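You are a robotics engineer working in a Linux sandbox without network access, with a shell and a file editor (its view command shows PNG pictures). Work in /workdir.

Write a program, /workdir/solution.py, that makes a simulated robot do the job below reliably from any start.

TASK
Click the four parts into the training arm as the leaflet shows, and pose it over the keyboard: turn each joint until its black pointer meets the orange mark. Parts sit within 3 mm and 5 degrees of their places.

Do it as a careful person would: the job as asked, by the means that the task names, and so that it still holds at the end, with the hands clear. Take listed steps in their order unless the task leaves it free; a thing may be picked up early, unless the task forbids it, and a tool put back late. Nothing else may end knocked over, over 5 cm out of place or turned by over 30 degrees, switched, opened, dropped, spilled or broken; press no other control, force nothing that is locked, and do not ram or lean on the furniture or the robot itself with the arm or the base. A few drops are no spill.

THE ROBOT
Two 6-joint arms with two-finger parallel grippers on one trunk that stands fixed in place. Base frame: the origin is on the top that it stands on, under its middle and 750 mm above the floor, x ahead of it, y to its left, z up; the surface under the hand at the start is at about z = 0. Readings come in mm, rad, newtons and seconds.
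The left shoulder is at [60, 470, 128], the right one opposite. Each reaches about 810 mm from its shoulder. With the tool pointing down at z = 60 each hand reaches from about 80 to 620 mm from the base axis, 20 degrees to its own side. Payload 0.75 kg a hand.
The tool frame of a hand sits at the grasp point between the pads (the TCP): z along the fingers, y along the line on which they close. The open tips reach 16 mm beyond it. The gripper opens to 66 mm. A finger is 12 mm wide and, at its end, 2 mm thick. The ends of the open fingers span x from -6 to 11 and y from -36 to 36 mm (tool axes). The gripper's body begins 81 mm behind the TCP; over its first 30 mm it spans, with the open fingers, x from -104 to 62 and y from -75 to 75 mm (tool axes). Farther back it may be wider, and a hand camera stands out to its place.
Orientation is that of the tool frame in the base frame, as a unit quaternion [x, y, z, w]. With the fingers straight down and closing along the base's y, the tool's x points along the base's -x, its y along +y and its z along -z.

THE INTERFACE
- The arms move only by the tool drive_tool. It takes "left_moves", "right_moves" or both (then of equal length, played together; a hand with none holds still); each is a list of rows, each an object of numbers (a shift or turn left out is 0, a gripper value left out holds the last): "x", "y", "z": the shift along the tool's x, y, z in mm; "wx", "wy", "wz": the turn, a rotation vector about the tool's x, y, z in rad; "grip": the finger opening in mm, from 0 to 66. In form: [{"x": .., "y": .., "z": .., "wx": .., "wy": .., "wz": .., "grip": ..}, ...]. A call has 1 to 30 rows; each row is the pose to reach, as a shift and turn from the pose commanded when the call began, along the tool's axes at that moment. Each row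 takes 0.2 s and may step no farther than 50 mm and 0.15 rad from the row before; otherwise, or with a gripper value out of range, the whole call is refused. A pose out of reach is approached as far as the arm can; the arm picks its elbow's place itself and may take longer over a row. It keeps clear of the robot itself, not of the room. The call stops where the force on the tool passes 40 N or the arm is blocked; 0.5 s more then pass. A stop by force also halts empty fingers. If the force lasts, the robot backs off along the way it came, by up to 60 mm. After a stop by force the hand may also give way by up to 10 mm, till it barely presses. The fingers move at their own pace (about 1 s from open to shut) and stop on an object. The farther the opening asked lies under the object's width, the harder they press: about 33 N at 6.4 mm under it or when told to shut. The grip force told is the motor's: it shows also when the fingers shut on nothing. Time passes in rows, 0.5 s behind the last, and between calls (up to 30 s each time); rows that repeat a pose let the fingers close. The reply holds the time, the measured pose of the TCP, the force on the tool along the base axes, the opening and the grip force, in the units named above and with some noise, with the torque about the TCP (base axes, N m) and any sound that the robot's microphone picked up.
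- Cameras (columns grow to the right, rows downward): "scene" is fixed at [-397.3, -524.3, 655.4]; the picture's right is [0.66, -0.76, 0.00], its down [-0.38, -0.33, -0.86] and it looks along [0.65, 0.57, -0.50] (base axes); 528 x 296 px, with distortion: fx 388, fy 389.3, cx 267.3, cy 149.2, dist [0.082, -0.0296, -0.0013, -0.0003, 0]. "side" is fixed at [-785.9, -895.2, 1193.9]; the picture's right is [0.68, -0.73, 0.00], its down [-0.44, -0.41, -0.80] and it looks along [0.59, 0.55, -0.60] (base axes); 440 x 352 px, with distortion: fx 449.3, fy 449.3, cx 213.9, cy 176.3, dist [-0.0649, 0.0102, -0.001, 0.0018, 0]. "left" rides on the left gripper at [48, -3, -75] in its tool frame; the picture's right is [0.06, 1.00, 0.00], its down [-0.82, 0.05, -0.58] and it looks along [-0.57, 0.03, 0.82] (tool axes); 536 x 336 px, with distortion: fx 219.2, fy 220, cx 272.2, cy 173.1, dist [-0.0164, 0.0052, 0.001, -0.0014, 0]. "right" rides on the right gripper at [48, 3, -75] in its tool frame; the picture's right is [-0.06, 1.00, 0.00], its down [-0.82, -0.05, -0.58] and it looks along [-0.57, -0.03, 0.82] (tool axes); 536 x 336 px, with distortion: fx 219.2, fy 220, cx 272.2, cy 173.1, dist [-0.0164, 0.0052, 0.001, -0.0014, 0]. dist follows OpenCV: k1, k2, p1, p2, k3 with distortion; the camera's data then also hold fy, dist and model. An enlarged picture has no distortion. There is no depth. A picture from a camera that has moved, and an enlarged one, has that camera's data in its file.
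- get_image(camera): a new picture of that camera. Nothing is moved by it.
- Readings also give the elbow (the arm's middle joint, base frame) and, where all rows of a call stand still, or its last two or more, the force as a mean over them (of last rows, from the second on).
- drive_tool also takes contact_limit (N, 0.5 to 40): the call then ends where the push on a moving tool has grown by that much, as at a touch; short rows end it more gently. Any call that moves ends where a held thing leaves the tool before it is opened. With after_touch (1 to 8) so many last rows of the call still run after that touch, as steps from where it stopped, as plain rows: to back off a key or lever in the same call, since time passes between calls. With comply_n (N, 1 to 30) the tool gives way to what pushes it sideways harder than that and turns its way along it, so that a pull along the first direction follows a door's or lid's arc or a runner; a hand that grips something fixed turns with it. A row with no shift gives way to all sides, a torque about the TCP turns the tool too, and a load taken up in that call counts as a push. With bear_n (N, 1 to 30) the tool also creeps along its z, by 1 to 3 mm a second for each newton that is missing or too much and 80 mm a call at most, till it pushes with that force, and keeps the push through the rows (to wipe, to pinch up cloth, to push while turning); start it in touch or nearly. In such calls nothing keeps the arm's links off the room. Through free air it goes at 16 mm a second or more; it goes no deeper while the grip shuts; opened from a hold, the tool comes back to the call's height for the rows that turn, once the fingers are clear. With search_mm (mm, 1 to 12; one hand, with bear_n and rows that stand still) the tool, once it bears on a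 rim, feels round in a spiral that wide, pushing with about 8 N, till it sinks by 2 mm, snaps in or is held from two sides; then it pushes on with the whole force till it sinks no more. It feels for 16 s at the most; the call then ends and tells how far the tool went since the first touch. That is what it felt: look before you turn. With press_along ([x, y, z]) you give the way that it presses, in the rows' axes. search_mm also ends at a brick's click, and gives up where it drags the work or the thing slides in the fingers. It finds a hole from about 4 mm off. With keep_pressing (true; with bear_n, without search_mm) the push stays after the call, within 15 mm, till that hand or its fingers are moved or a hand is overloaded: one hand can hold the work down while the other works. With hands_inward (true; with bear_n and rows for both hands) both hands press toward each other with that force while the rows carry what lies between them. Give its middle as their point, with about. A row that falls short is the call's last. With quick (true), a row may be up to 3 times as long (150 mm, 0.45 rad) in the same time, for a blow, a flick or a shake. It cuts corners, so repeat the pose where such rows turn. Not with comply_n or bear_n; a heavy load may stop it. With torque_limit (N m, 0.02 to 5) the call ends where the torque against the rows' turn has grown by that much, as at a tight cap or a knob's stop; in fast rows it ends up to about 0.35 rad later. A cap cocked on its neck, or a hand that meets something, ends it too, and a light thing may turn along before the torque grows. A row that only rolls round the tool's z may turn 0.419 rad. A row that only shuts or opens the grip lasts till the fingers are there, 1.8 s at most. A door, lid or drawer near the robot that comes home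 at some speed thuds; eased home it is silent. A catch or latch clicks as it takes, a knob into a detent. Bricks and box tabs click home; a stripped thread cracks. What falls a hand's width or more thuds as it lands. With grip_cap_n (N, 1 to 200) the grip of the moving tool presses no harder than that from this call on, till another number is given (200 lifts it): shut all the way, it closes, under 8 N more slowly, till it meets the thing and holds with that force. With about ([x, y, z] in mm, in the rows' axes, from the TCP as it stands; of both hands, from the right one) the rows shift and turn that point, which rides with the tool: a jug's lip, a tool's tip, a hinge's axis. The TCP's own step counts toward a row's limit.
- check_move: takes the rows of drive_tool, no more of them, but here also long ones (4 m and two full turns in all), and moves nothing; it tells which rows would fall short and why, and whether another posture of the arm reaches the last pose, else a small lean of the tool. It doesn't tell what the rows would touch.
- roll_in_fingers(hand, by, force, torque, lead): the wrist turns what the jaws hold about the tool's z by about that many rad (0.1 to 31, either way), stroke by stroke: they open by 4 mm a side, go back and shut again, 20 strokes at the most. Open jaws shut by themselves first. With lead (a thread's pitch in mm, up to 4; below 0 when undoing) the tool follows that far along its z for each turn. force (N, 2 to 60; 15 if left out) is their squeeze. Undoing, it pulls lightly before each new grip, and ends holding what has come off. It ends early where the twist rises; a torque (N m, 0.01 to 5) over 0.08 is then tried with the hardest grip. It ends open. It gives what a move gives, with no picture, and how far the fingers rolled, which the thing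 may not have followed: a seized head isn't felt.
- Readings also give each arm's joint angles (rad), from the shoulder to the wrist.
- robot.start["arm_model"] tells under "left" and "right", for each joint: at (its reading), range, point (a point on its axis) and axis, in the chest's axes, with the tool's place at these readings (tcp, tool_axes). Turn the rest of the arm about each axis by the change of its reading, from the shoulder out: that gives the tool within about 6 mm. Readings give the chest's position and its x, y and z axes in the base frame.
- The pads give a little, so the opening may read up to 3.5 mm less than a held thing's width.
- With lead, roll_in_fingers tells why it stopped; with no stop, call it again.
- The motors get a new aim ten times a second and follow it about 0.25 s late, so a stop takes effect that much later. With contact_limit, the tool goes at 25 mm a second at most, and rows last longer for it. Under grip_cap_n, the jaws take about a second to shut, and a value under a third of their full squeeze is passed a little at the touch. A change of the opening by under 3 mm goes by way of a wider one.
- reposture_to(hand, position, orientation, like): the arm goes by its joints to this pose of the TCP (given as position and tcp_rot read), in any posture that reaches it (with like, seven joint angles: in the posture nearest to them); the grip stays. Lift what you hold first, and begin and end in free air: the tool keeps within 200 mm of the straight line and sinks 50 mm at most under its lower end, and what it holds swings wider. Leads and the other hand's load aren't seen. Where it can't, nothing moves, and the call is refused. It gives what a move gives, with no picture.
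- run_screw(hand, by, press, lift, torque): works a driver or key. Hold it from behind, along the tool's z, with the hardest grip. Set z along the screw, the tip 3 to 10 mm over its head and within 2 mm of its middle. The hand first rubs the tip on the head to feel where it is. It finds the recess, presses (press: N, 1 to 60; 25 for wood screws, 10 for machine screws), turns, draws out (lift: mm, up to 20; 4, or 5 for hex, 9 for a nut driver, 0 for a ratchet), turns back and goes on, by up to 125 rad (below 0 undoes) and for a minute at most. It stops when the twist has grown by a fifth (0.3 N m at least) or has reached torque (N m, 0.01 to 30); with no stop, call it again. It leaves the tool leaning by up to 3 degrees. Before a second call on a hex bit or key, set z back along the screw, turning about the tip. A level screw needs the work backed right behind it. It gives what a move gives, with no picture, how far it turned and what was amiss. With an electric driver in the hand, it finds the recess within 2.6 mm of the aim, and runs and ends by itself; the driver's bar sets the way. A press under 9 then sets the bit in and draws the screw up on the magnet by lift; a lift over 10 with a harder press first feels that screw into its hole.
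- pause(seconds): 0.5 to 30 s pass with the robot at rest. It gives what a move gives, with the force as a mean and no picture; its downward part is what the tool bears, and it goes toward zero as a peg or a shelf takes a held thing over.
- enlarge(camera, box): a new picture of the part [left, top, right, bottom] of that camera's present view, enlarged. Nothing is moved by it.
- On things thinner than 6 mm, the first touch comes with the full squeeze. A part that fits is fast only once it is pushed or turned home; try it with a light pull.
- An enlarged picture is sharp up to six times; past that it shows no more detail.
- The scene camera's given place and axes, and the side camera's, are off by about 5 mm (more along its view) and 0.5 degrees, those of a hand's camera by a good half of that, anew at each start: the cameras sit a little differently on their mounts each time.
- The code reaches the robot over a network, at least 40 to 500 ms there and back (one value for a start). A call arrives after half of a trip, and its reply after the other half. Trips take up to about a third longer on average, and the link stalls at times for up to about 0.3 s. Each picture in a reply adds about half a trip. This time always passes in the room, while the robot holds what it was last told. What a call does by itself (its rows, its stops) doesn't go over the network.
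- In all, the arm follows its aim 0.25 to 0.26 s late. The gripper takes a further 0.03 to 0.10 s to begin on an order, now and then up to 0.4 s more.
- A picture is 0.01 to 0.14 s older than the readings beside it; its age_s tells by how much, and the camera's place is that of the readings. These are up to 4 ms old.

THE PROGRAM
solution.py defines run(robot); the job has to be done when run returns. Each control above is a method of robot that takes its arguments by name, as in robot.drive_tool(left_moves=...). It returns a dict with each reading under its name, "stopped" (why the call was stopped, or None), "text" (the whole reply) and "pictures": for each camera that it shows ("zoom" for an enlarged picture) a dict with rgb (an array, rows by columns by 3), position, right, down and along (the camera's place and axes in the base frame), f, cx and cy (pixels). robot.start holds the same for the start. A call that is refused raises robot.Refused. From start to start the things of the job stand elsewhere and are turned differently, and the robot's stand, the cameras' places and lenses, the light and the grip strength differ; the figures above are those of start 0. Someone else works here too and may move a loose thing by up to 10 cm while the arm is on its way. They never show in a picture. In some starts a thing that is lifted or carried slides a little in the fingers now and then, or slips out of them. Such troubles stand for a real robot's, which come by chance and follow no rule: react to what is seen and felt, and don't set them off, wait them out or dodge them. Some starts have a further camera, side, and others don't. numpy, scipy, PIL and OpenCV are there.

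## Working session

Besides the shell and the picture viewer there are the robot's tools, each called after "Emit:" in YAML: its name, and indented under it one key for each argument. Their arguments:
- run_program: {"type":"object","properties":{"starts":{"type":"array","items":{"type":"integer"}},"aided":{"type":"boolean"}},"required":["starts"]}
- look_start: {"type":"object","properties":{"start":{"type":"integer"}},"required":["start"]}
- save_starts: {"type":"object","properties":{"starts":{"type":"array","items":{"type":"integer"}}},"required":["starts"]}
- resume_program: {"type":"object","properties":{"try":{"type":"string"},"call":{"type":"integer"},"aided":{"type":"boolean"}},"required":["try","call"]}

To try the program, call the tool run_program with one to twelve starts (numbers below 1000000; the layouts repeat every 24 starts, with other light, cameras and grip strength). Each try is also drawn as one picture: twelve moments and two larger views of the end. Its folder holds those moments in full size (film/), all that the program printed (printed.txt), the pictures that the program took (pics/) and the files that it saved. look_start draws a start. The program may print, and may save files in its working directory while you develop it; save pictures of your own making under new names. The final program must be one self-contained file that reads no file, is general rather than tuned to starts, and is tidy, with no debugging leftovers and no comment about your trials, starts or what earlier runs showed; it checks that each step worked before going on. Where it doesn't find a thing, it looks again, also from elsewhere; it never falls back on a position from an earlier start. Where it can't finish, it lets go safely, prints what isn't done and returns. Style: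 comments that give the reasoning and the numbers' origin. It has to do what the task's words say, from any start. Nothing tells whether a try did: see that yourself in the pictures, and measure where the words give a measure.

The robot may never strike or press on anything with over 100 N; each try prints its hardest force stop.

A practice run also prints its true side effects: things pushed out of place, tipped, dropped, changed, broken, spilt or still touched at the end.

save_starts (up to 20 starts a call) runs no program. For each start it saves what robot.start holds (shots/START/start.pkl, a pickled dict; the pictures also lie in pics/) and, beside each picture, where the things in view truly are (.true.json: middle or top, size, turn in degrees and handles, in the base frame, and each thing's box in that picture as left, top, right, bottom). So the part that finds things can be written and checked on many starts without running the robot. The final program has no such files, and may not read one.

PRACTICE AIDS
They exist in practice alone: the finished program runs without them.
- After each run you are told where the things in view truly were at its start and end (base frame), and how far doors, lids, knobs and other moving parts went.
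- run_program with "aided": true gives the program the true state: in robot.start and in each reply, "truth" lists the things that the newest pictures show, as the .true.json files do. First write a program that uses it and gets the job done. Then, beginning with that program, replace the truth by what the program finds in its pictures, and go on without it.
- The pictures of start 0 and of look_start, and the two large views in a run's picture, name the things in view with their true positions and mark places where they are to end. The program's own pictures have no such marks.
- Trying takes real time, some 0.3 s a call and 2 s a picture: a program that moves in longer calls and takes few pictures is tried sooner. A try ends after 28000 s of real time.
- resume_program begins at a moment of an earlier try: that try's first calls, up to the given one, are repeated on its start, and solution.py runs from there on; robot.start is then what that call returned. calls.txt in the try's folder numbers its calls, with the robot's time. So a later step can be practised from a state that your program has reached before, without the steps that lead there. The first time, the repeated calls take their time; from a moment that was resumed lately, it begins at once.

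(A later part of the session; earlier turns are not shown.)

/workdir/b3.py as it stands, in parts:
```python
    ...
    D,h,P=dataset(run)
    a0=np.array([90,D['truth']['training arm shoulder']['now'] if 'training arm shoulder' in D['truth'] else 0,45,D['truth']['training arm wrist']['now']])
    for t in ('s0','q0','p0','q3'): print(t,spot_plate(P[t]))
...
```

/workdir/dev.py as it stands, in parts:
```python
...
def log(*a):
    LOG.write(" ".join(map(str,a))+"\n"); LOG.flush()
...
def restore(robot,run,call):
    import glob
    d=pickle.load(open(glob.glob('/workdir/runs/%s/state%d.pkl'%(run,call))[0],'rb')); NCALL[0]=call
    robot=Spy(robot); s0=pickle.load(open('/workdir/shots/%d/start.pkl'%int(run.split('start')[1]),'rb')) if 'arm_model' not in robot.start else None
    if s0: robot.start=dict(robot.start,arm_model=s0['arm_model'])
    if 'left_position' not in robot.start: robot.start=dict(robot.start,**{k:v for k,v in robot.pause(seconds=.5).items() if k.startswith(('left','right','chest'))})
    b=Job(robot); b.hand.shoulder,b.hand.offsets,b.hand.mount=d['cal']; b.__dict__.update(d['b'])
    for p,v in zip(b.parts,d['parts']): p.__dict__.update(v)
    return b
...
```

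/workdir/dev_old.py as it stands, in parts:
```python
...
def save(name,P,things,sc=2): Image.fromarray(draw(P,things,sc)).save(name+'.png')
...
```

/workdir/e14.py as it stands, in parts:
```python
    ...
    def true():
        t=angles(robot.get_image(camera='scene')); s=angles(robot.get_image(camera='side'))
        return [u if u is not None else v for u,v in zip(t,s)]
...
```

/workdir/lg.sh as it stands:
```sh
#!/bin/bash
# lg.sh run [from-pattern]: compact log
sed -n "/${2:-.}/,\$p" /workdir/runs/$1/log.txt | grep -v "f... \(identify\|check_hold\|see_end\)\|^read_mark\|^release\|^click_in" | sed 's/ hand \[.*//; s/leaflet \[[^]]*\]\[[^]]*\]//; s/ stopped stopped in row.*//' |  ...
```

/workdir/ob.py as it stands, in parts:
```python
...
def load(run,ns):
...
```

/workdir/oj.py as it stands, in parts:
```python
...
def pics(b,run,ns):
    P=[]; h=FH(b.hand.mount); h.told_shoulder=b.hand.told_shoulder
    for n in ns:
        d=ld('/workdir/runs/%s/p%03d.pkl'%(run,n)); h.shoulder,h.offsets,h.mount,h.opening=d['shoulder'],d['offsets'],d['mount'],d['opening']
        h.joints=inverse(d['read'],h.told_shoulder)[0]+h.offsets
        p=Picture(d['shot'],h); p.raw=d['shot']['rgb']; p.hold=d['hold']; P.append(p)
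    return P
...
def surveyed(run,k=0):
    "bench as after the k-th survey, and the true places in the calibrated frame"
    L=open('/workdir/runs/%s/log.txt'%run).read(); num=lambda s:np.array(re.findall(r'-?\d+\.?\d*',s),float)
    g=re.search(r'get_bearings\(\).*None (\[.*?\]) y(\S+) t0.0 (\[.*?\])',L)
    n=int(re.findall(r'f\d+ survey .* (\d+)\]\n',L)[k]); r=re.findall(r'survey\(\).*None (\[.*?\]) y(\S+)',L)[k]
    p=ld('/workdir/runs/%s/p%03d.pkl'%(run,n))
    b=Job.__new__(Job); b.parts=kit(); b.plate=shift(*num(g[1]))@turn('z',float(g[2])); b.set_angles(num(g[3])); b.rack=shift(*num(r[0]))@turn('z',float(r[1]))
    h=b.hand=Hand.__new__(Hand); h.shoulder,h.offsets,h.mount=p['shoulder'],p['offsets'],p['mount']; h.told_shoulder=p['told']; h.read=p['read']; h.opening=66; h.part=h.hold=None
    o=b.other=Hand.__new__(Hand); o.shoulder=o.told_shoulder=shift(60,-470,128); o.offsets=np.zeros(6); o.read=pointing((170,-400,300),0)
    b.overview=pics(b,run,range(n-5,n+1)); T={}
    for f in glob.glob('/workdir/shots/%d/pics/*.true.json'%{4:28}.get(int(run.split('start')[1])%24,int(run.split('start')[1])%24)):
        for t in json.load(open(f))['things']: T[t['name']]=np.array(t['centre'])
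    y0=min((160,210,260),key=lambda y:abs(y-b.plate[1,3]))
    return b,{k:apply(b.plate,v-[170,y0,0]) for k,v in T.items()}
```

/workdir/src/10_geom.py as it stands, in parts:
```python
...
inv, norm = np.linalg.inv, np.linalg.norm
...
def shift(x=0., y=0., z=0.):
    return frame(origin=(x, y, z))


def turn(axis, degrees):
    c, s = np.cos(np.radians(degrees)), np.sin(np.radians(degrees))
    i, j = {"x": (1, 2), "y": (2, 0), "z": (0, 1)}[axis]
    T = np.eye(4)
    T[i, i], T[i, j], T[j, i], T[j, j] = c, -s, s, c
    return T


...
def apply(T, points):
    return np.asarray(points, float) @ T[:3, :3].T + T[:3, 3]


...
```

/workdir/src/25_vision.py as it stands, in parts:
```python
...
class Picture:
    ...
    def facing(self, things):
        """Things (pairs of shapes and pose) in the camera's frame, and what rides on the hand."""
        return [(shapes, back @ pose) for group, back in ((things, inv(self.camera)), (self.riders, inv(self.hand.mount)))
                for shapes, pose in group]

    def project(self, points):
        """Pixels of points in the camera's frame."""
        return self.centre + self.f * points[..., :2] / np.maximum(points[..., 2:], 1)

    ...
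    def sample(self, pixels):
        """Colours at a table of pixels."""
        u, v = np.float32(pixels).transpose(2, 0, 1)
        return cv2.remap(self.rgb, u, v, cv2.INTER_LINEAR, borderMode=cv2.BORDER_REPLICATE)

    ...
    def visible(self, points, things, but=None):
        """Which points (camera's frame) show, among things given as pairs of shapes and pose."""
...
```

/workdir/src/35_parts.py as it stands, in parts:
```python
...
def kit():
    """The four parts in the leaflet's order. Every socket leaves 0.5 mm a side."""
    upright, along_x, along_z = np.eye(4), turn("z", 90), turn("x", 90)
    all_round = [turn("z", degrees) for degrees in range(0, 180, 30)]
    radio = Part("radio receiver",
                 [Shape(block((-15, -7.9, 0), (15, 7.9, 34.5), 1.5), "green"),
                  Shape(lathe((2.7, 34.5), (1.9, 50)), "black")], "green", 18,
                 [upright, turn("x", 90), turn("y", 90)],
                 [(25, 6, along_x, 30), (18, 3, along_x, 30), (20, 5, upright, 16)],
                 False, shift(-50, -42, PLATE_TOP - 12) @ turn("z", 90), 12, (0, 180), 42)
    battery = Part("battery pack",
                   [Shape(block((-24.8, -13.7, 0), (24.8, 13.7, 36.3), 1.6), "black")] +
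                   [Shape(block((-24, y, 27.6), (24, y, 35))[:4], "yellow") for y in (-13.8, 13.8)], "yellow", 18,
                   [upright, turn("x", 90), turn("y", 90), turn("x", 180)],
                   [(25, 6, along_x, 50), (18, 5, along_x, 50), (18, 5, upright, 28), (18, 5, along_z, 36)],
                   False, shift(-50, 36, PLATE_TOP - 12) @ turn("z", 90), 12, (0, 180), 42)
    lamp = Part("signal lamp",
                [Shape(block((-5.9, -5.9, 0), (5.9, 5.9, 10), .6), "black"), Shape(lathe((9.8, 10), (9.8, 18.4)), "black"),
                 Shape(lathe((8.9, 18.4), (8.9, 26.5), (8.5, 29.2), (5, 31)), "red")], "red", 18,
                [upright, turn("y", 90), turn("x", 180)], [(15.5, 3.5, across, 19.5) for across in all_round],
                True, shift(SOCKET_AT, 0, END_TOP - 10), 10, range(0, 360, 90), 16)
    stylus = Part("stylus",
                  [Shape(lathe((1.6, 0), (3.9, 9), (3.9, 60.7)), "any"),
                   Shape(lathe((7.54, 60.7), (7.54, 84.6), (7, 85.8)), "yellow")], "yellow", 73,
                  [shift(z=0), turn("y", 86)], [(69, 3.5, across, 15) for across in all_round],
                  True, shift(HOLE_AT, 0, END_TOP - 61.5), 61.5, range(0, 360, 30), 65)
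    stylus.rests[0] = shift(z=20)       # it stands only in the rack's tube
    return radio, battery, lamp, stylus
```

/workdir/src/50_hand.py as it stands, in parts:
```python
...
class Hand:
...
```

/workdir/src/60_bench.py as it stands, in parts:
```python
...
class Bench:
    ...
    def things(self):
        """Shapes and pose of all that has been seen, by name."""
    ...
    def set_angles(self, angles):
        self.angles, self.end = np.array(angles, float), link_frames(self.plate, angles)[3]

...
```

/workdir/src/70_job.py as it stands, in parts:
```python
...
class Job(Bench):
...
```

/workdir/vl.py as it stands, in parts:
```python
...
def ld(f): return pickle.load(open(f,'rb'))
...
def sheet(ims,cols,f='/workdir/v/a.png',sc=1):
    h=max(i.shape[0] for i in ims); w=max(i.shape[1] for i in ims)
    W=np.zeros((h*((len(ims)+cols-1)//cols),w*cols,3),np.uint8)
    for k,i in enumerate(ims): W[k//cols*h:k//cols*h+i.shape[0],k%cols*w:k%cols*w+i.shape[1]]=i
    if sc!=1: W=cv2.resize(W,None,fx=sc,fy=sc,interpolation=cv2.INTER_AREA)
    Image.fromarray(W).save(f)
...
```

View /workdir/runs/043_start11/film.png

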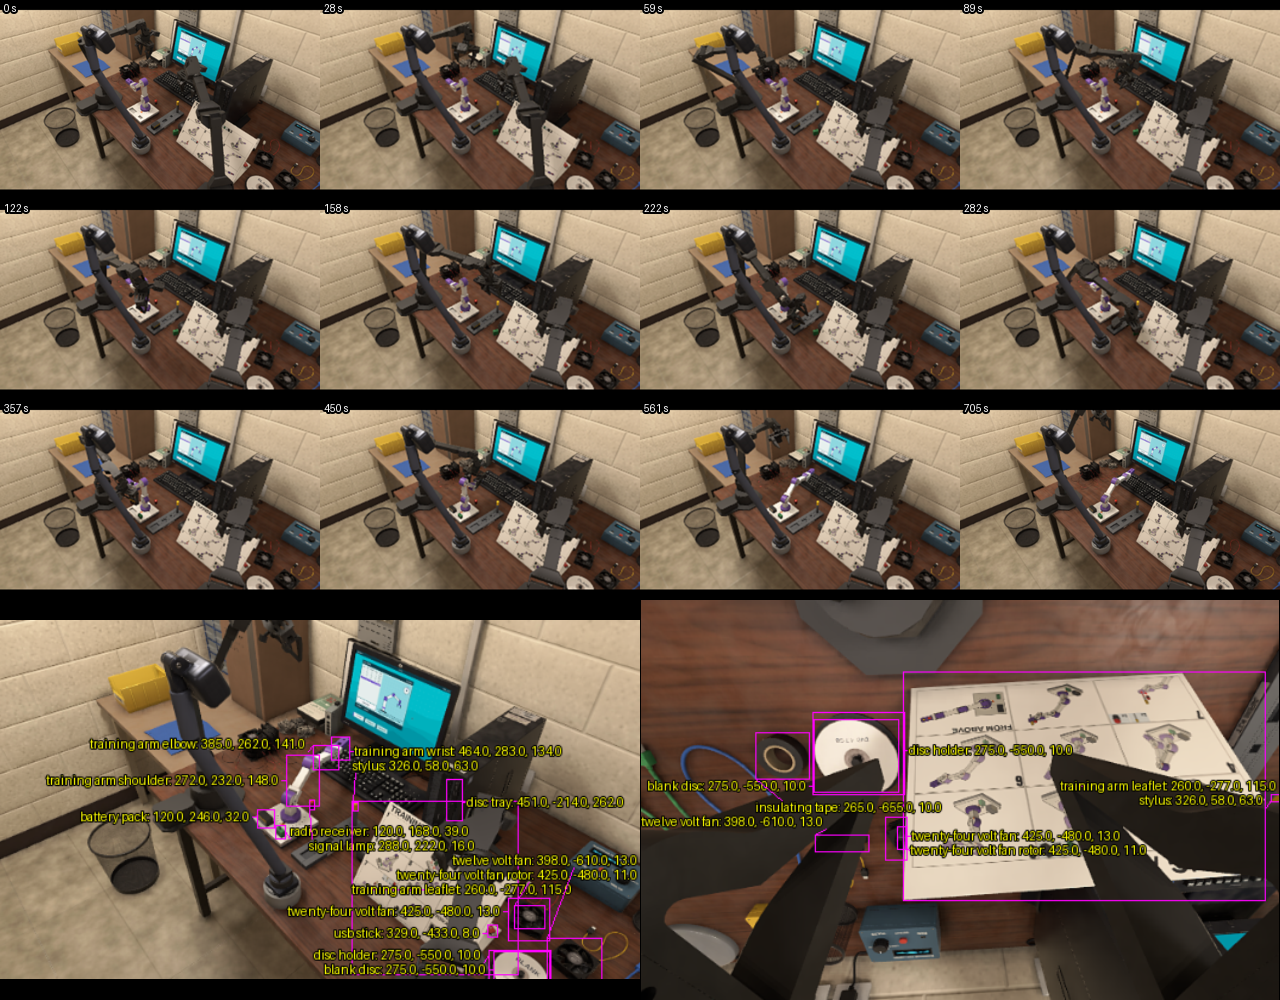

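```bash
cd /workdir && ls runs/043_start11/film | head -20; python3 - <<'E'
from PIL import Image
import glob,numpy as np
rows=[]
for r in ('043_start11','043_start2'):
    fs=sorted(glob.glob('runs/%s/film/*'%r))[:4]
    print(fs, Image.open(fs[0]).size)
    ims=[Image.open(f).convert('RGB') for f in fs]
    w,h=ims[0].size
    rows.append(np.hstack([np.array(i.crop((int(w*.5),int(h*.25),int(w*.85),h)).resize((330,400),Image.LANCZOS)) for i in ims]))
Image.fromarray(np.vstack(rows)).save('v/a.png')
E
sed -n 1,30p runs/043_start11/calls.txt | cut -c1-150
```

```text
00_0s.png
01_28s.png
02_59s.png
03_89s.png
04_122s.png
05_158s.png
06_222s.png
07_282s.png
08_357s.png
09_450s.png
10_561s.png
11_705s.png
['runs/043_start11/film/00_0s.png', 'runs/043_start11/film/01_28s.png', 'runs/043_start11/film/02_59s.png', 'runs/043_start11/film/03_89s.png'] (640, 400)
['runs/043_start2/film/00_0s.png', 'runs/043_start2/film/01_49s.png', 'runs/043_start2/film/02_96s.png', 'runs/043_start2/film/03_134s.png'] (640, 400)
1 0.2 s get_image
2 0.7 s get_image
3 2.3 s drive_tool
4 7.3 s drive_tool
5 8.9 s drive_tool
6 9.2 s enlarge
7 14.7 s drive_tool
8 17.1 s drive_tool
9 17.4 s enlarge
10 21.7 s drive_tool
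11 22.1 s enlarge
12 27.7 s drive_tool
13 29.9 s drive_tool
14 30.2 s enlarge
15 40.2 s drive_tool
16 45.3 s drive_tool
17 46.5 s drive_tool
18 46.8 s enlarge
19 52.0 s drive_tool
20 53.4 s drive_tool
21 53.7 s enlarge
22 59.1 s drive_tool
23 59.5 s enlarge
24 65.0 s drive_tool
25 68.1 s drive_tool
26 68.4 s enlarge
27 75.8 s drive_tool
28 76.1 s enlarge
29 81.4 s drive_tool
30 86.0 s drive_tool
```

View /workdir/v/a.png

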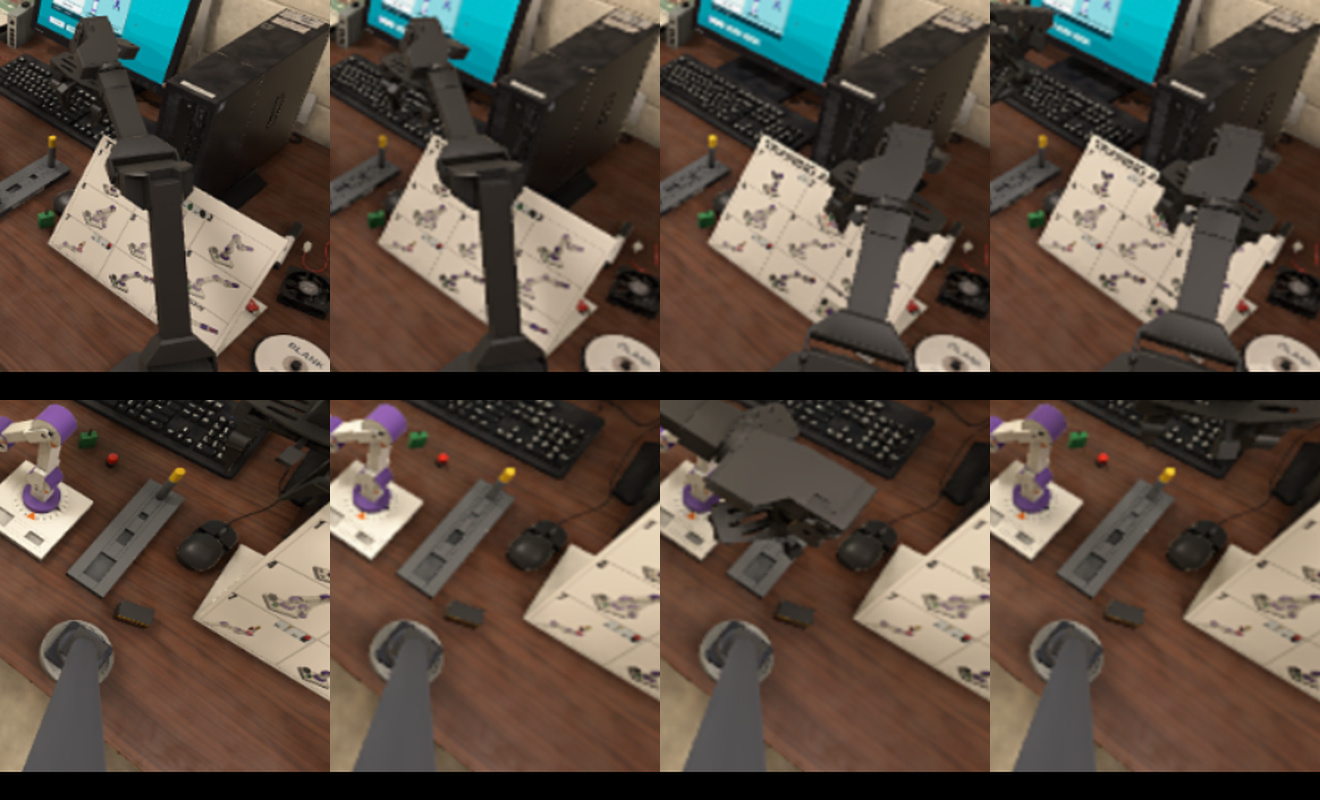

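```bash
cd /workdir && cat vl.py; cat > t1.py <<'E'
from vl import *
from PIL import Image
ims=[ld('runs/043_start28/p%03d.pkl'%n)['shot']['rgb'] for n in range(13,19)]
Image.fromarray(np.vstack([np.hstack(ims[:3]),np.hstack(ims[3:])])).save('v/a.png')
E
python3 t1.py
```

```text
"offline helpers for the vision code"
import glob,pickle,sys
from PIL import Image
exec(''.join(open(f).read() for f in sorted(glob.glob('/workdir/src/*.py'))))
np.set_printoptions(precision=2,suppress=True,linewidth=170)
def ld(f): return pickle.load(open(f,'rb'))
NOM=frame(np.array([[0.06,1,0],[-0.82,0.05,-0.58],[-0.57,0.03,0.82]]).T,(48,-3,-75))
class FH:
    def __init__(s,mount,shoulder=(60,470,128.)): s.offsets=np.zeros(6); s.mount=mount.copy(); s.nominal=mount.copy(); s.shoulder=s.told_shoulder=shift(*shoulder); s.told_mount=mount.copy(); s.pictures=[]; s.part=None
def pic(p,h):
    h.joints=inverse(p['read'],h.told_shoulder)[0]+h.offsets; h.opening=p['opening']
    P=Picture(p,h); P.opening=p['opening']; P.raw=p['rgb']; P.tag=p.get('tag'); P.truth=p.get('truth'); return P
def dataset(run):
    D=ld('/workdir/runs/%s/data.pkl'%run); s=D['start']
    M=D['mount']; u,_,vt=np.linalg.svd(M[:3,:3]); M[:3,:3]=u@vt
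    h=FH(M,np.add(s['arm_model']['left']['point'][1],s['chest position']))
    return D,h,{p['tag']:pic(p,h) for p in D['data']}
def draw(P,things,sc=2,edges=0,crop=None):
    im=cv2.resize(P.raw,None,fx=sc,fy=sc,interpolation=cv2.INTER_CUBIC)
    for shapes,pose in things:
        for s in shapes:
            X,out=P.outline(s,pose)
            if not len(X): continue
            ok=P.visible(apply(pose,X),things,s); px=P.project(apply(pose,X))[ok]; out=out[ok]
            for u in px: cv2.circle(im,tuple(int(k) for k in np.round(((u+.5)*sc-.5)*16)),12,(0,255,255) if s.colour else (0,120,255),-1,cv2.LINE_AA,4)
            if edges and s.colour and len(px):
                w,c=P.edges(px,out,s.colour,edges)
                for u,cc in zip(px+w[:,None]*out,c):
                    if cc>.3: cv2.circle(im,tuple(int(k) for k in np.round(((u+.5)*sc-.5)*16)),8,(255,0,0),-1,cv2.LINE_AA,4)
    if crop is not None:
        u,v,w,hh=[int(k*sc) for k in crop]; im=np.pad(im,((hh,hh),(w,w),(0,0)))[v+hh//2:v+hh//2+hh,u+w//2:u+w//2+w]
    return im
def sheet(ims,cols,f='/workdir/v/a.png',sc=1):
    h=max(i.shape[0] for i in ims); w=max(i.shape[1] for i in ims)
    W=np.zeros((h*((len(ims)+cols-1)//cols),w*cols,3),np.uint8)
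    for k,i in enumerate(ims): W[k//cols*h:k//cols*h+i.shape[0],k%cols*w:k%cols*w+i.shape[1]]=i
    if sc!=1: W=cv2.resize(W,None,fx=sc,fy=sc,interpolation=cv2.INTER_AREA)
    Image.fromarray(W).save(f)
def fitdims(scene,x,spread,reaches=(4,3,2,2,2),verbose=True):
    "like fit, but the shapes may change with the numbers (same count and order of points)"
    x=np.array(x,float); c=x.copy(); spread=np.array(spread,float)
    for reach in reaches:
        found=[]
        for i,(P,things) in enumerate(scene(x)):
            for j,(shapes,pose) in enumerate(things):
                for k,s in enumerate(shapes):
                    if not s.colour: continue
                    X,out=P.outline(s,pose)
                    if not len(X): continue
                    keep=s.points; n=len(keep)
                    pix=P.project(apply(pose,keep)); a=cv2.convexHull(np.float32(pix),returnPoints=False).ravel(); b=np.roll(a,-1)
                    L=norm(pix[b]-pix[a],axis=1)+1e-9; e=np.cumsum(L); way=np.arange(2,e[-1],4.); kk=np.searchsorted(e,way); back=((e[kk]-way)/L[kk])[:,None]
                    ok=P.visible(apply(pose,X),things,s)
                    if not ok.any(): continue
                    px=P.project(apply(pose,X[ok])); w,cl=P.edges(px,out[ok],s.colour,reach)
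                    found.append((i,j,k,a[kk][ok],b[kk][ok],back[ok],out[ok],px+w[:,None]*out[ok],cl))
        def misses(x):
            V=scene(x); r=[]
            for i,j,k,a,b,t,out,edge,cl in found:
                sh,pose=V[i][1][j]; p=sh[k].points
                r.append(((V[i][0].project(apply(pose,t*p[a]+(1-t)*p[b]))-edge)*out).sum(1))
            return np.concatenate(r)
        cl=np.concatenate([f[-1] for f in found]); m=misses(x); scale=max(reach/4,.6)
        J=np.array([misses(x+d)-m for d in np.diag(spread*1e-3)]).T*1e3; st=np.zeros(len(x))
        for sw in range(6):
            w=cl/(1+((m+J@st)/(scale*(1+4*.4**sw)))**2)/(7*scale**2); H=J.T*w@J+np.eye(len(x))
            st=-np.linalg.solve(H,J.T@(w*m)+(x-c)/spread)
        x=x+st*spread; m=misses(x)
    if verbose: print('share %.2f median %.2f'%(np.mean(cl*(abs(m)<1.5)),np.median(abs(m[cl>.5]))))
    return x,np.sqrt(np.diag(inv(H)))*spread
```

View /workdir/v/a.png

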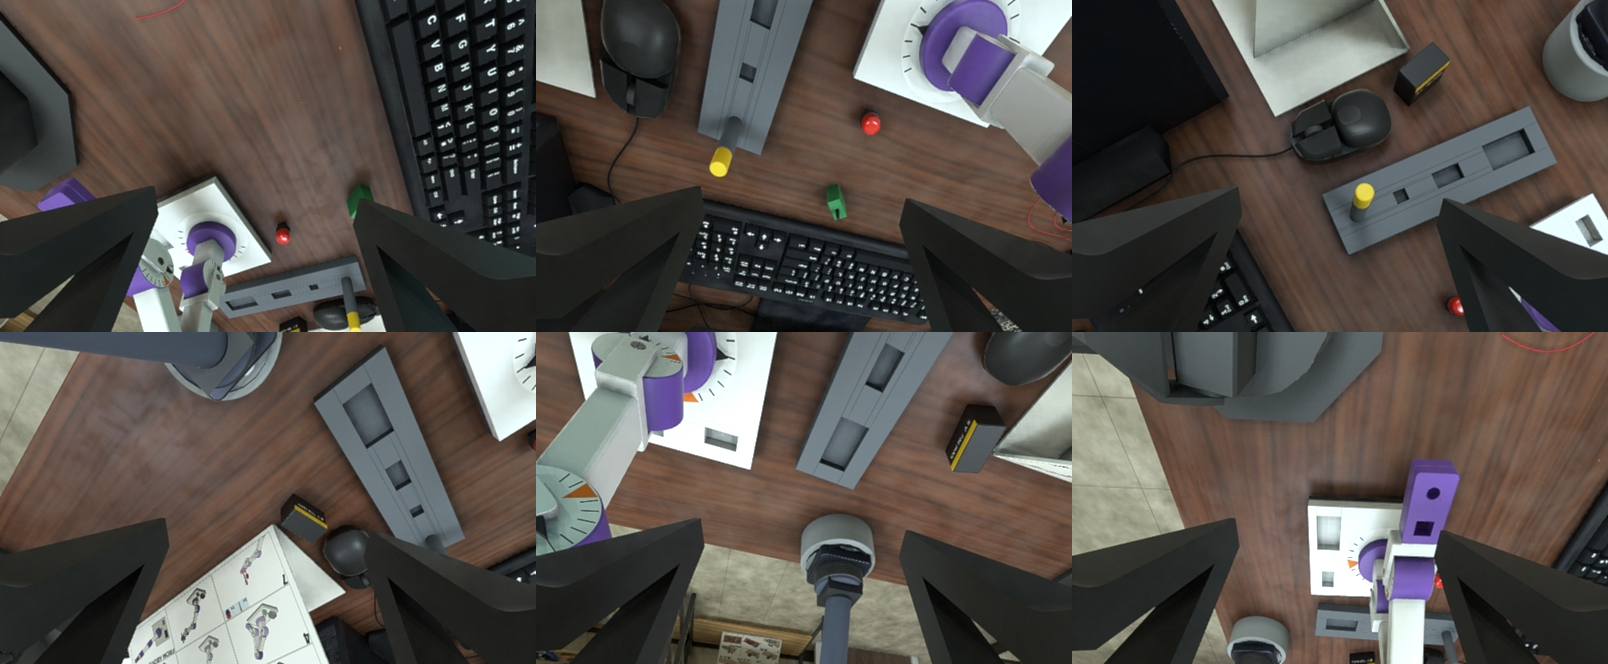

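```bash
cd /workdir && cat > t2.py <<'E'
from oj import *
import os
for run in sorted(glob.glob('runs/03[89]*')+glob.glob('runs/04[013]*')):
    run=os.path.basename(run)
    L=open('/workdir/runs/%s/log.txt'%run).read(); num=lambda s:np.array(re.findall(r'-?\d+\.?\d*',s),float)
    g=re.search(r'get_bearings\(\).*None (\[.*?\]) y(\S+) t0.0 (\[.*?\])',L)
    if not g: continue
    plate=shift(*num(g[1]))@turn('z',float(g[2])); ang=num(g[3])
    n=int(re.findall(r'f\d+ calibrate .* (\d+)\]\n',L)[-1])
    p=ld('/workdir/runs/%s/p%03d.pkl'%(run,n+1))
    b=Job.__new__(Job); b.parts=kit(); b.plate=plate; b.set_angles(ang); b.rack=None
    h=b.hand=Hand.__new__(Hand); h.shoulder,h.offsets,h.mount=p['shoulder'],p['offsets'],p['mount']; h.told_shoulder=p['told']; h.read=p['read']; h.opening=66; h.part=h.hold=None
    P=pics(b,run,range(n+1,n+7))
    r=re.findall(r'slab \((\[.*?\]) y(\S+) t0.0, (\S+)\)',L[g.end():])[0]; rack=shift(*num(r[0]))@turn('z',float(r[1]))
    def col(pts):
        out=[]
        for q in P:
            seen=apply(inv(q.camera),pts); s=q.visible(seen,q.facing([t for k,t in b.things().items()]))
            if s.any(): out.append(q.sample(q.project(seen[s])[None])[0])
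        return np.median(np.vstack(out),axis=0)
    lr=lambda c:np.log((c[[0,2]]+10)/(c[1]+10))
    w=col(apply(plate,[(x,y,26.3) for x in range(-68,69,8) for y in (-68,68)]))
    d=col(apply(plate,[(x,y,0) for x in range(-100,220,20) for y in (110,150,-100)]))
    k=col(apply(rack,[(x,y,17) for x in range(-110,110,10) for y in (-28,28)]))
    print('%-12s'%run,'white',w.round(),lr(w),'desk',d.round(),lr(d),lr(d)-lr(w),'rack',k.round(),lr(k),lr(k)-lr(w),r[2])
E
python3 t2.py
```

```text
038_start0   white [250. 242. 221.] [ 0.03 -0.09] desk [109.  73.  54.] [ 0.35 -0.27] [ 0.32 -0.18] rack [125. 121. 113.] [ 0.03 -0.06] [-0.    0.03] 0.45
039_start14  white [238. 222. 200.] [ 0.07 -0.1 ] desk [101.  67.  50.] [ 0.36 -0.25] [ 0.29 -0.15] rack [110. 105. 100.] [ 0.04 -0.05] [-0.03  0.05] 0.45
039_start21  white [240. 237. 235.] [ 0.01 -0.01] desk [110.  76.  62.] [ 0.33 -0.18] [ 0.32 -0.17] rack [122. 122. 123.] [0. 0.] [-0.01  0.01] 0.39
039_start3   white [240. 237. 227.] [ 0.02 -0.04] desk [98. 69. 56.] [ 0.31 -0.19] [ 0.29 -0.15] rack [100. 101. 102.] [-0.01  0.02] [-0.02  0.06] 0.45
040_start1   white [246. 244. 225.] [ 0.01 -0.08] desk [110.  76.  56.] [ 0.33 -0.26] [ 0.33 -0.18] rack [128. 122. 111.] [ 0.04 -0.08] [ 0.04 -0.01] 0.42
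040_start17  white [241. 235. 214.] [ 0.03 -0.09] desk [100.  69.  52.] [ 0.33 -0.24] [ 0.3  -0.15] rack [113. 111. 104.] [ 0.02 -0.06] [-0.01  0.03] 0.44
040_start20  white [233. 219. 192.] [ 0.06 -0.13] desk [86. 58. 41.] [ 0.34 -0.29] [ 0.28 -0.16] rack [99. 95. 88.] [ 0.04 -0.07] [-0.02  0.06] 0.46
040_start21  white [236. 231. 224.] [ 0.02 -0.03] desk [107.  74.  60.] [ 0.33 -0.18] [ 0.31 -0.15] rack [118. 117. 117.] [0.01 0.  ] [-0.01  0.03] 0.39
040_start8   white [238. 229. 218.] [ 0.04 -0.05] desk [95. 69. 55.] [ 0.28 -0.21] [ 0.24 -0.16] rack [103. 100.  99.] [ 0.03 -0.01] [-0.01  0.04] 0.44
041_start1   white [254. 250. 227.] [ 0.02 -0.09] desk [116.  80.  58.] [ 0.34 -0.27] [ 0.32 -0.18] rack [132. 126. 115.] [ 0.04 -0.08] [0.02 0.01] 0.43
041_start20  white [230. 216. 192.] [ 0.06 -0.11] desk [88. 58. 42.] [ 0.37 -0.28] [ 0.31 -0.16] rack [98. 93. 86.] [ 0.05 -0.07] [-0.01  0.05] 0.46
041_start7   white [254. 252. 238.] [ 0.01 -0.05] desk [105.  78.  61.] [ 0.27 -0.22] [ 0.26 -0.16] rack [118. 118. 117.] [-0.   -0.01] [-0.01  0.04] 0.42
041_start9   white [198. 192. 184.] [ 0.03 -0.04] desk [85. 65. 55.] [ 0.23 -0.14] [ 0.2 -0.1] rack [86. 85. 88.] [0.01 0.03] [-0.02  0.06] 0.42
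043_start10  white [220. 207. 193.] [ 0.06 -0.07] desk [91. 61. 47.] [ 0.35 -0.21] [ 0.3  -0.15] rack [102.  97.  96.] [ 0.04 -0.02] [-0.02  0.05] 0.45
043_start11  white [243. 226. 204.] [ 0.07 -0.1 ] desk [103.  68.  52.] [ 0.37 -0.23] [ 0.3  -0.14] rack [107. 101.  96.] [ 0.05 -0.04] [-0.01  0.06] 0.43
043_start2   white [226. 220. 200.] [ 0.03 -0.09] desk [98. 68. 51.] [ 0.33 -0.24] [ 0.3  -0.15] rack [102. 101.  95.] [ 0.01 -0.05] [-0.02  0.04] 0.44
043_start21  white [239. 236. 231.] [ 0.01 -0.02] desk [111.  77.  61.] [ 0.33 -0.19] [ 0.32 -0.17] rack [123. 122. 122.] [0.01 0.  ] [-0.01  0.03] 0.39
043_start28  white [236. 254. 254.] [-0.07  0.  ] desk [101.  79.  66.] [ 0.22 -0.15] [ 0.29 -0.15] rack [107. 119. 126.] [-0.1   0.05] [-0.03  0.05] 0.19
043_start5   white [247. 242. 224.] [ 0.02 -0.07] desk [113.  80.  61.] [ 0.31 -0.24] [ 0.29 -0.17] rack [121. 120. 115.] [ 0.01 -0.04] [-0.01  0.04] 0.40
043_start6   white [239. 235. 229.] [ 0.02 -0.03] desk [100.  71.  58.] [ 0.3  -0.18] [ 0.29 -0.15] rack [111. 113. 115.] [-0.02  0.02] [-0.03  0.04] 0.40
043_start8   white [230. 223. 212.] [ 0.03 -0.05] desk [92. 65. 52.] [ 0.31 -0.19] [ 0.28 -0.14] rack [106. 103. 102.] [ 0.02 -0.01] [-0.01  0.03] 0.44
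```

Emit:
save_starts:
  starts: [1008,1009,1010,1011,1013,1014,1015,1016,1017,1018,1019,1020,1022,1023,1024,1025,1026,1027,1028,1029]

```text
shots/1008: start.pkl, pics/000_scene.true.json, pics/000_right.true.json, pics/000_left.true.json, pics/000_side.true.json
shots/1009: start.pkl, pics/000_scene.true.json, pics/000_right.true.json, pics/000_left.true.json, pics/000_side.true.json
shots/1010: start.pkl, pics/000_scene.true.json, pics/000_right.true.json, pics/000_left.true.json, pics/000_side.true.json
shots/1011: start.pkl, pics/000_scene.true.json, pics/000_right.true.json, pics/000_left.true.json, pics/000_side.true.json
shots/1013: start.pkl, pics/000_scene.true.json, pics/000_right.true.json, pics/000_left.true.json, pics/000_side.true.json
shots/1014: start.pkl, pics/000_scene.true.json, pics/000_right.true.json, pics/000_left.true.json, pics/000_side.true.json
shots/1015: start.pkl, pics/000_scene.true.json, pics/000_right.true.json, pics/000_left.true.json, pics/000_side.true.json
shots/1016: start.pkl, pics/000_scene.true.json, pics/000_right.true.json, pics/000_left.true.json, pics/000_side.true.json
shots/1017: start.pkl, pics/000_scene.true.json, pics/000_right.true.json, pics/000_left.true.json, pics/000_side.true.json
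shots/1018: start.pkl, pics/000_scene.true.json, pics/000_right.true.json, pics/000_left.true.json, pics/000_side.true.json
shots/1019: start.pkl, pics/000_scene.true.json, pics/000_right.true.json, pics/000_left.true.json, pics/000_side.true.json
shots/1020: start.pkl, pics/000_scene.true.json, pics/000_right.true.json, pics/000_left.true.json, pics/000_side.true.json
start 1022: the simulator could not run this start; take another
shots/1023: start.pkl, pics/000_scene.true.json, pics/000_right.true.json, pics/000_left.true.json, pics/000_side.true.json
shots/1024: start.pkl, pics/000_scene.true.json, pics/000_right.true.json, pics/000_left.true.json, pics/000_side.true.json
start 1025: the simulator could not run this start; take another
shots/1026: start.pkl, pics/000_scene.true.json, pics/000_right.true.json, pics/000_left.true.json, pics/000_side.true.json
start 1027: the simulator could not run this start; take another
shots/1028: start.pkl, pics/000_scene.true.json, pics/000_right.true.json, pics/000_left.true.json, pics/000_side.true.json
shots/1029: start.pkl, pics/000_scene.true.json, pics/000_right.true.json, pics/000_left.true.json, pics/000_side.true.json
```

```bash
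cd /workdir && cat > t3.py <<'E'
from vl import *
import json
ims=[]
for s in sorted(int(p.split('/')[1]) for p in glob.glob('shots/*')):
    if s<1000: continue
    d=ld('shots/%d/start.pkl'%s); im=d['pictures']['left']['rgb'].copy()
    cv2.putText(im,str(s),(5,25),0,.9,(255,255,0),2); ims.append(im)
    T={}
    for f in glob.glob('shots/%d/pics/*.true.json'%s):
        for t in json.load(open(f))['things']: T[t['name']]=t
    print(s,s%24,[ (k[:3],np.int32(T[k]['centre']).tolist()) for k in ('battery pack','radio receiver','signal lamp','stylus','training arm shoulder') if k in T], np.int32(d['left_position']), np.round(d['chest position'],1), np.round(d['arm_model']['left']['point'][1],1))
sheet(ims,4,sc=.7)
E
python3 t3.py
```

```text
1008 0 [('bat', [152, -51, 18]), ('rad', [282, 144, 25]), ('sig', [366, 90, 16]), ('sty', [307, 53, 63]), ('tra', [192, 210, 196])] [284 211 319] [ -0.   -0.1 128.2] [ 60. 470.   0.]
1009 1 [('bat', [85, 19, 18]), ('rad', [311, 175, 25]), ('sig', [261, 154, 16]), ('sty', [306, 90, 63]), ('tra', [192, 264, 196])] [329 438 301] [ -0.    0.  128.1] [ 60. 470.   0.]
1010 2 [('bat', [109, -31, 18]), ('rad', [359, 228, 25]), ('sig', [347, 166, 16]), ('sty', [330, 55, 63]), ('tra', [192, 210, 196])] [336 383 321] [  0.   -0.  127.9] [ 60. 470.   0.]
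1011 3 [('bat', [154, -9, 25]), ('rad', [321, 142, 25]), ('sig', [203, -105, 16]), ('sty', [336, -2, 63]), ('tra', [192, 160, 196])] [285 210 300] [ -0.    0.1 128.1] [ 60. 470.   0.]
1013 5 [('bat', [158, 72, 25]), ('rad', [198, -23, 25]), ('sig', [389, -41, 16]), ('sty', [340, 57, 63]), ('tra', [192, 210, 196])] [349 228 218] [  0.1  -0.1 127.9] [ 60. 470.   0.]
1014 6 [('bat', [114, -48, 18]), ('rad', [386, 34, 25]), ('sig', [335, 118, 16]), ('sty', [320, 43, 63]), ('tra', [192, 210, 196])] [316 274 287] [ -0.2  -0.1 127.9] [ 60. 470.   0.]
1015 7 [('bat', [92, 23, 18]), ('rad', [348, 179, 25]), ('sig', [385, 72, 16]), ('sty', [330, 105, 63])] [400 442 240] [ -0.   -0.2 128. ] [ 60. 470.   0.]
1016 8 [('bat', [119, -82, 18]), ('rad', [378, 101, 25]), ('sig', [283, 99, 16]), ('sty', [305, 28, 63]), ('tra', [192, 160, 196])] [277 221 298] [  0.   -0.  128.1] [ 60. 470.   0.]
1017 9 [('bat', [57, 116, 18]), ('rad', [293, 245, 25]), ('sig', [350, 245, 16]), ('sty', [334, 122, 63]), ('tra', [192, 264, 196])] [300 340 243] [ -0.1   0.  128. ] [ 60. 470.   0.]
1018 10 [('bat', [67, -70, 18]), ('rad', [303, 183, 25]), ('sig', [383, 19, 16]), ('sty', [297, 50, 63]), ('tra', [192, 210, 196])] [306 285 293] [ -0.    0.1 128.1] [ 60. 470.   0.]
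1019 11 [('bat', [145, 52, 25]), ('rad', [204, -57, 25]), ('sig', [288, 222, 16]), ('sty', [327, 58, 63]), ('tra', [192, 210, 196])] [377 425 294] [ -0.2  -0.1 127.9] [ 60. 470.   0.]
1020 12 [('bat', [112, -49, 18]), ('rad', [388, 10, 25]), ('sig', [371, 241, 16]), ('sty', [330, 55, 63]), ('tra', [192, 210, 196])] [309 281 294] [  0.1   0.1 127.9] [ 60. 470.   0.]
1023 15 [('bat', [113, -106, 18]), ('rad', [205, 52, 25]), ('sig', [373, 150, 16]), ('sty', [344, -1, 63]), ('tra', [192, 160, 196])] [347 232 218] [ -0.1   0.3 127.9] [ 60. 470.   0.]
1024 16 [('bat', [110, -82, 18]), ('rad', [390, 144, 25]), ('sig', [347, 11, 16]), ('sty', [318, 68, 63]), ('tra', [192, 210, 196])] [292 199 264] [  0.2  -0.1 128. ] [ 60. 470.   0.]
1026 18 [('bat', [193, -55, 18]), ('rad', [304, 138, 25]), ('sig', [375, 115, 16]), ('sty', [296, 51, 63]), ('tra', [192, 210, 196])] [284 211 316] [ -0.   -0.1 127.9] [ 60. 470.   0.]
1028 20 [('bat', [177, 22, 25]), ('rad', [300, 123, 25]), ('sig', [206, -100, 16]), ('sty', [359, 15, 63]), ('tra', [192, 160, 196])] [348 231 218] [ -0.   0. 128.] [ 60. 470.   0.]
1029 21 [('bat', [195, -35, 18]), ('rad', [222, 52, 32]), ('sig', [272, 4, 10]), ('sty', [328, 74, 63]), ('tra', [192, 210, 196])] [363 293 218] [ -0.2  -0.  128.1] [ 60. 470.   0.]
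```

View /workdir/v/a.png

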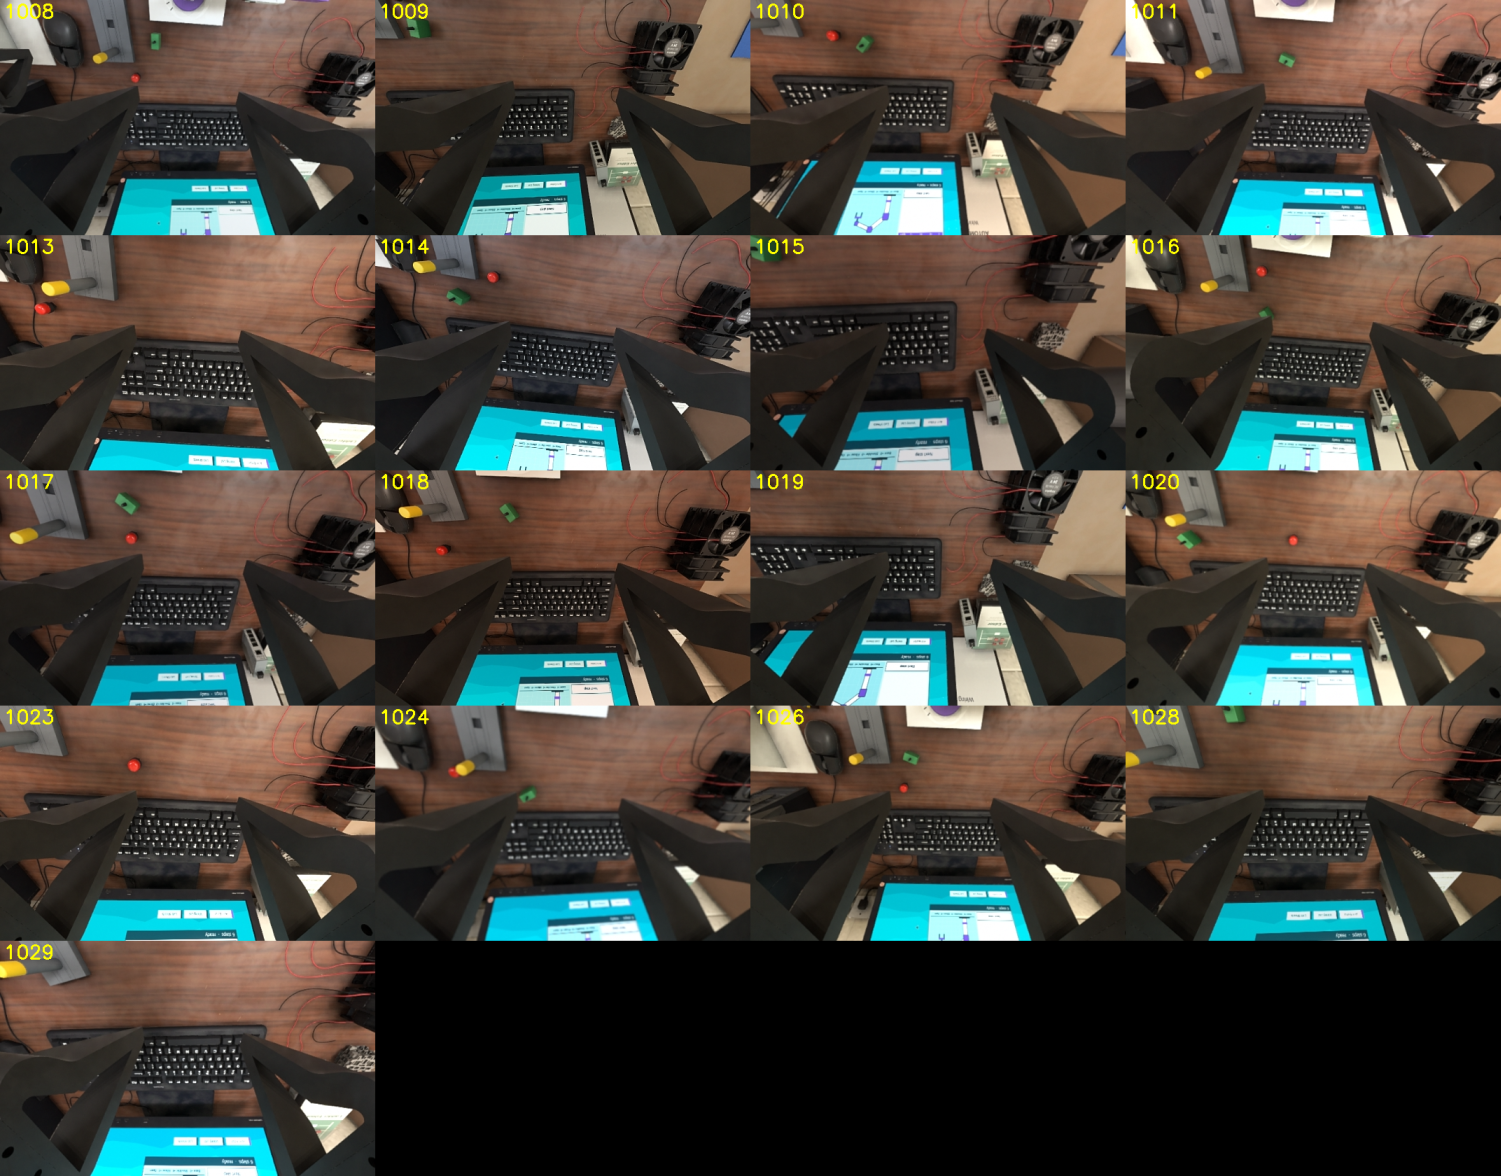

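```bash
cd /workdir && sed -n '/^plan(battery/,/^swing/p' runs/043_start2/log.txt | cut -c1-260; ./lg.sh 043_start21 'plan(signal' 200 | head -20
```

```text
plan(battery) c120-120 t356 -> (65, None) hand [105.5 136.8 109.1] y-121.0 t148.5 g66.1
  f037 pick 0.91 [0.63, 0.42, -0.66, -0.06, 0.11, 0.1] [36]
  f038 check_hold 0.68 [0.44, 0.08, 0.05, 0.24, 2.04, 0.22] [37]
  f039 check_hold 0.68 [0.44, 0.08, 0.06, 0.23, 2.08, 0.22] [37]
check_hold() c134-135 t384 -> None [-4.8 -0.4 29.3] y90.5 t162.0
pick(battery, 65) c120-135 t384 -> True hand [122.9 -24.1  79.3] y-158.4 t161.1 g49.2
  f040 check_hold 0.37 [-1.42, 0.19, -0.23, 0.12, -4.46, -0.4] [38]
  f041 check_hold 0.35 [-0.78, -0.01, 4.8, -0.12, 4.5, -0.14] [38]
check_hold() c138-139 t397 -> None [-7.7 -0.2 28.6] y90.2 t157.6
  f042 check_hold 0.41 [-0.8, -0.55, 0.06, -0.05, -1.01, 0.19] [39]
  f043 check_hold 0.32 [-0.04, -0.16, 2.97, -0.27, 6.31, 0.41] [39]
check_hold() c153-154 t437 -> None [-8.8 -0.8 28.6] y90.4 t156.6
   ** t456.8 stopped stopped in row 3 (left hand): it sank and bears again, or is held from two sides; the commanded pose is now the measured one
  f044 check_hold 0.42 [-0.02, -0.03, 0.06, 0.07, -0.08, 0.05] [40]
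  f045 check_hold 0.28 [0.46, 0.43, 2.83, -0.45, 6.05, -0.11] [40]
check_hold() c159-160 t460 -> None [-8.9 -0.8 28.6] y90.4 t156.5
   ** t485.2 stopped stopped in row 3 (left hand): it sank and bears again, or is held from two sides; the commanded pose is now the measured one
press_in(battery, [0. 0. 0.] y180.0 t0.0) c135-170 t488 STUCK the battery pack doesn't click in
  f046 check_hold 0.41 [2.09, -0.67, 0.75, -0.23, 0.02, -0.08] [41]
  f047 check_hold 0.66 [0.2, 0.42, 4.9, -0.47, 8.9, -0.13] [41]
check_hold() c175-176 t504 -> None [-5.7 -0.2 34.7] y90.2 t165.4
release() c181-183 t520 -> None hand [122.1 -23.7  62.1] y-158.8 t166.4 g59.1
put([120.9 -29.    0.1] y110.6 t1.1) c172-183 t520 -> None hand [122.1 -23.7  62.1] y-158.8 t166.4 g59.1
free_hand() c170-183 t520 -> None hand [122.1 -23.7  62.1] y-158.8 t166.4 g59.1
  f048 identify 0.76 [0.91, 0.54, 0.95, 0.64, -1.31, 3.21] [42, 43]
  f049 identify 0.30 [1.43, -1.2, 3.24, -1.42, 4.97, 3.15] [42, 43]
  f050 identify 0.09 [2.46, -1.47, 0.8, 2.4, 3.37, 16.86] [42, 43]
  f051 identify 0.13 [5.95, 5.55, -0.38, 6.28, -12.33, 0.22] [42, 43]
  f052 identify 0.62 [0.06, 0.09, 0.02, 0.05, 0.03, 0.07] [42, 43, 44]
  f053 identify 0.62 [0.07, 0.09, 0.03, 0.67, 0.36, -29.9] [42, 43, 44]
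  f054 identify 0.19 [-0.89, 0.7, -0.55, -0.02, 0.41, 20.89] [42, 43, 44]
identify(battery, [120.7 -29.3  18.6]) c183-190 t542 -> True [120.6 -27.    1. ] y111.3 t1.5 | pack [109.0, -29.0, 18.0][111.0, 0]
plan(battery) c190-190 t542 -> (60, None) hand [124.9  30.6 102.8] y89.6 t144.0 g66.0
  f055 pick 0.74 [-0.17, -0.5, -0.26, -0.25, -0.04, -0.02] [45]
  f056 check_hold 0.77 [-0.24, -0.13, -0.38, -0.02, -1.29, -0.03] [46]
  f057 check_hold 0.75 [-0.18, -0.12, -0.55, 0.0, -1.41, -0.02] [46]
check_hold() c204-205 t574 -> None [13.2  0.2 28.1] y-90.4 t151.2
pick(battery, 60) c190-205 t574 -> True hand [121.5 -25.6  81.1] y21.9 t151.4 g49.2
  f058 check_hold 0.77 [0.28, 0.05, -0.37, -0.06, -0.26, -0.01] [47]
  f059 check_hold 0.77 [0.31, 0.04, -0.44, -0.02, -0.3, 0.01] [47]
check_hold() c207-208 t585 -> None [13.4  0.3 27.8] y-90.4 t151.4
   ** t597.8 heard: snap
   ** t597.8 stopped stopped in row 3 (left hand): it sank and bears again, or is held from two sides; the commanded pose is now the measured one
release() c213-215 t602 -> None hand [126.7 250.6  75.9] y-178.9 t150.7 g59.0
press_in(battery, [0. 0. 0.] y180.0 t0.0) c205-215 t602 -> None hand [126.7 250.6  75.9] y-178.9 t150.7 g59.0
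  f060 inspect 0.82 [-0.02, 0.29, -0.14, -0.36, 1.35, 0.44] [48, 49]
inspect(battery) c215-219 t610 -> -0.13 hand [102.2 211.7 113.7] y-121.1 t149.3 g66.0
click_in(battery) c120-219 t610 -> None hand [102.2 211.7 113.7] y-121.1 t149.3 g66.0
   ** t633.6 heard: click, click, click, click
   ** t635.0 heard: click
swing(.., [ 15.    0.2  44.9 -44.5]) c219-232 t644 -> None hand [286.7 233.1 191. ] y-165.3 t167.7 g54.0
plan(signal) c242-242 t586 -> (830, [304.7 399.7   9.6] y-57.4 t88.7)
  f047 pick 0.66 [-0.0, 0.59, 0.01, -0.0, 0.01, 0.8] [49]
check_hold() c254-255 t621 -> None [-11.6   0.3   8.4] y-99.7 t84.8
pick(signal, 830) c242-255 t621 -> True
check_hold() c257-258 t629 -> None [-11.8   0.4   8.4] y-100.3 t84.6
put([304.7 399.7   9.6] y-57.4 t88.7) c255-265 t644 -> None
identify(signal, [290.3 389.8   9.9]) c265-272 t661 -> True [305.3 398.7   9. ] y126.1 t88.4 | lamp [282.0, 391.0, 10.0][-57.0, 91]
free_spot(signal) c272-272 t661 -> [289.9 389.4   0. ]
plan(signal) c272-272 t661 STUCK there is no room to take the signal lamp
free_hand() c272-274 t674 -> None
free_spot(signal) c274-274 t674 -> [289.9 389.4   0. ]
plan(signal) c274-274 t674 STUCK there is no room to take the signal lamp
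free_hand() c274-276 t686 -> None
free_spot(signal) c276-276 t686 -> [289.9 389.4   0. ]
plan(signal) c276-276 t686 STUCK there is no room to take the signal lamp
free_hand() c276-278 t698 -> None
free_spot(signal) c278-278 t698 -> [289.9 389.4   0. ]
plan(signal) c278-278 t698 STUCK there is no room to take the signal lamp
free_hand() c278-280 t710 -> None
free_spot(signal) c280-280 t710 -> [289.9 389.4   0. ]
```

```bash
cd /workdir && grep -h "^pick.*False" -A3 runs/03[89]*/log.txt runs/04*/log.txt | grep "^identify" | cut -c1-170
```

```text
(no output)
```

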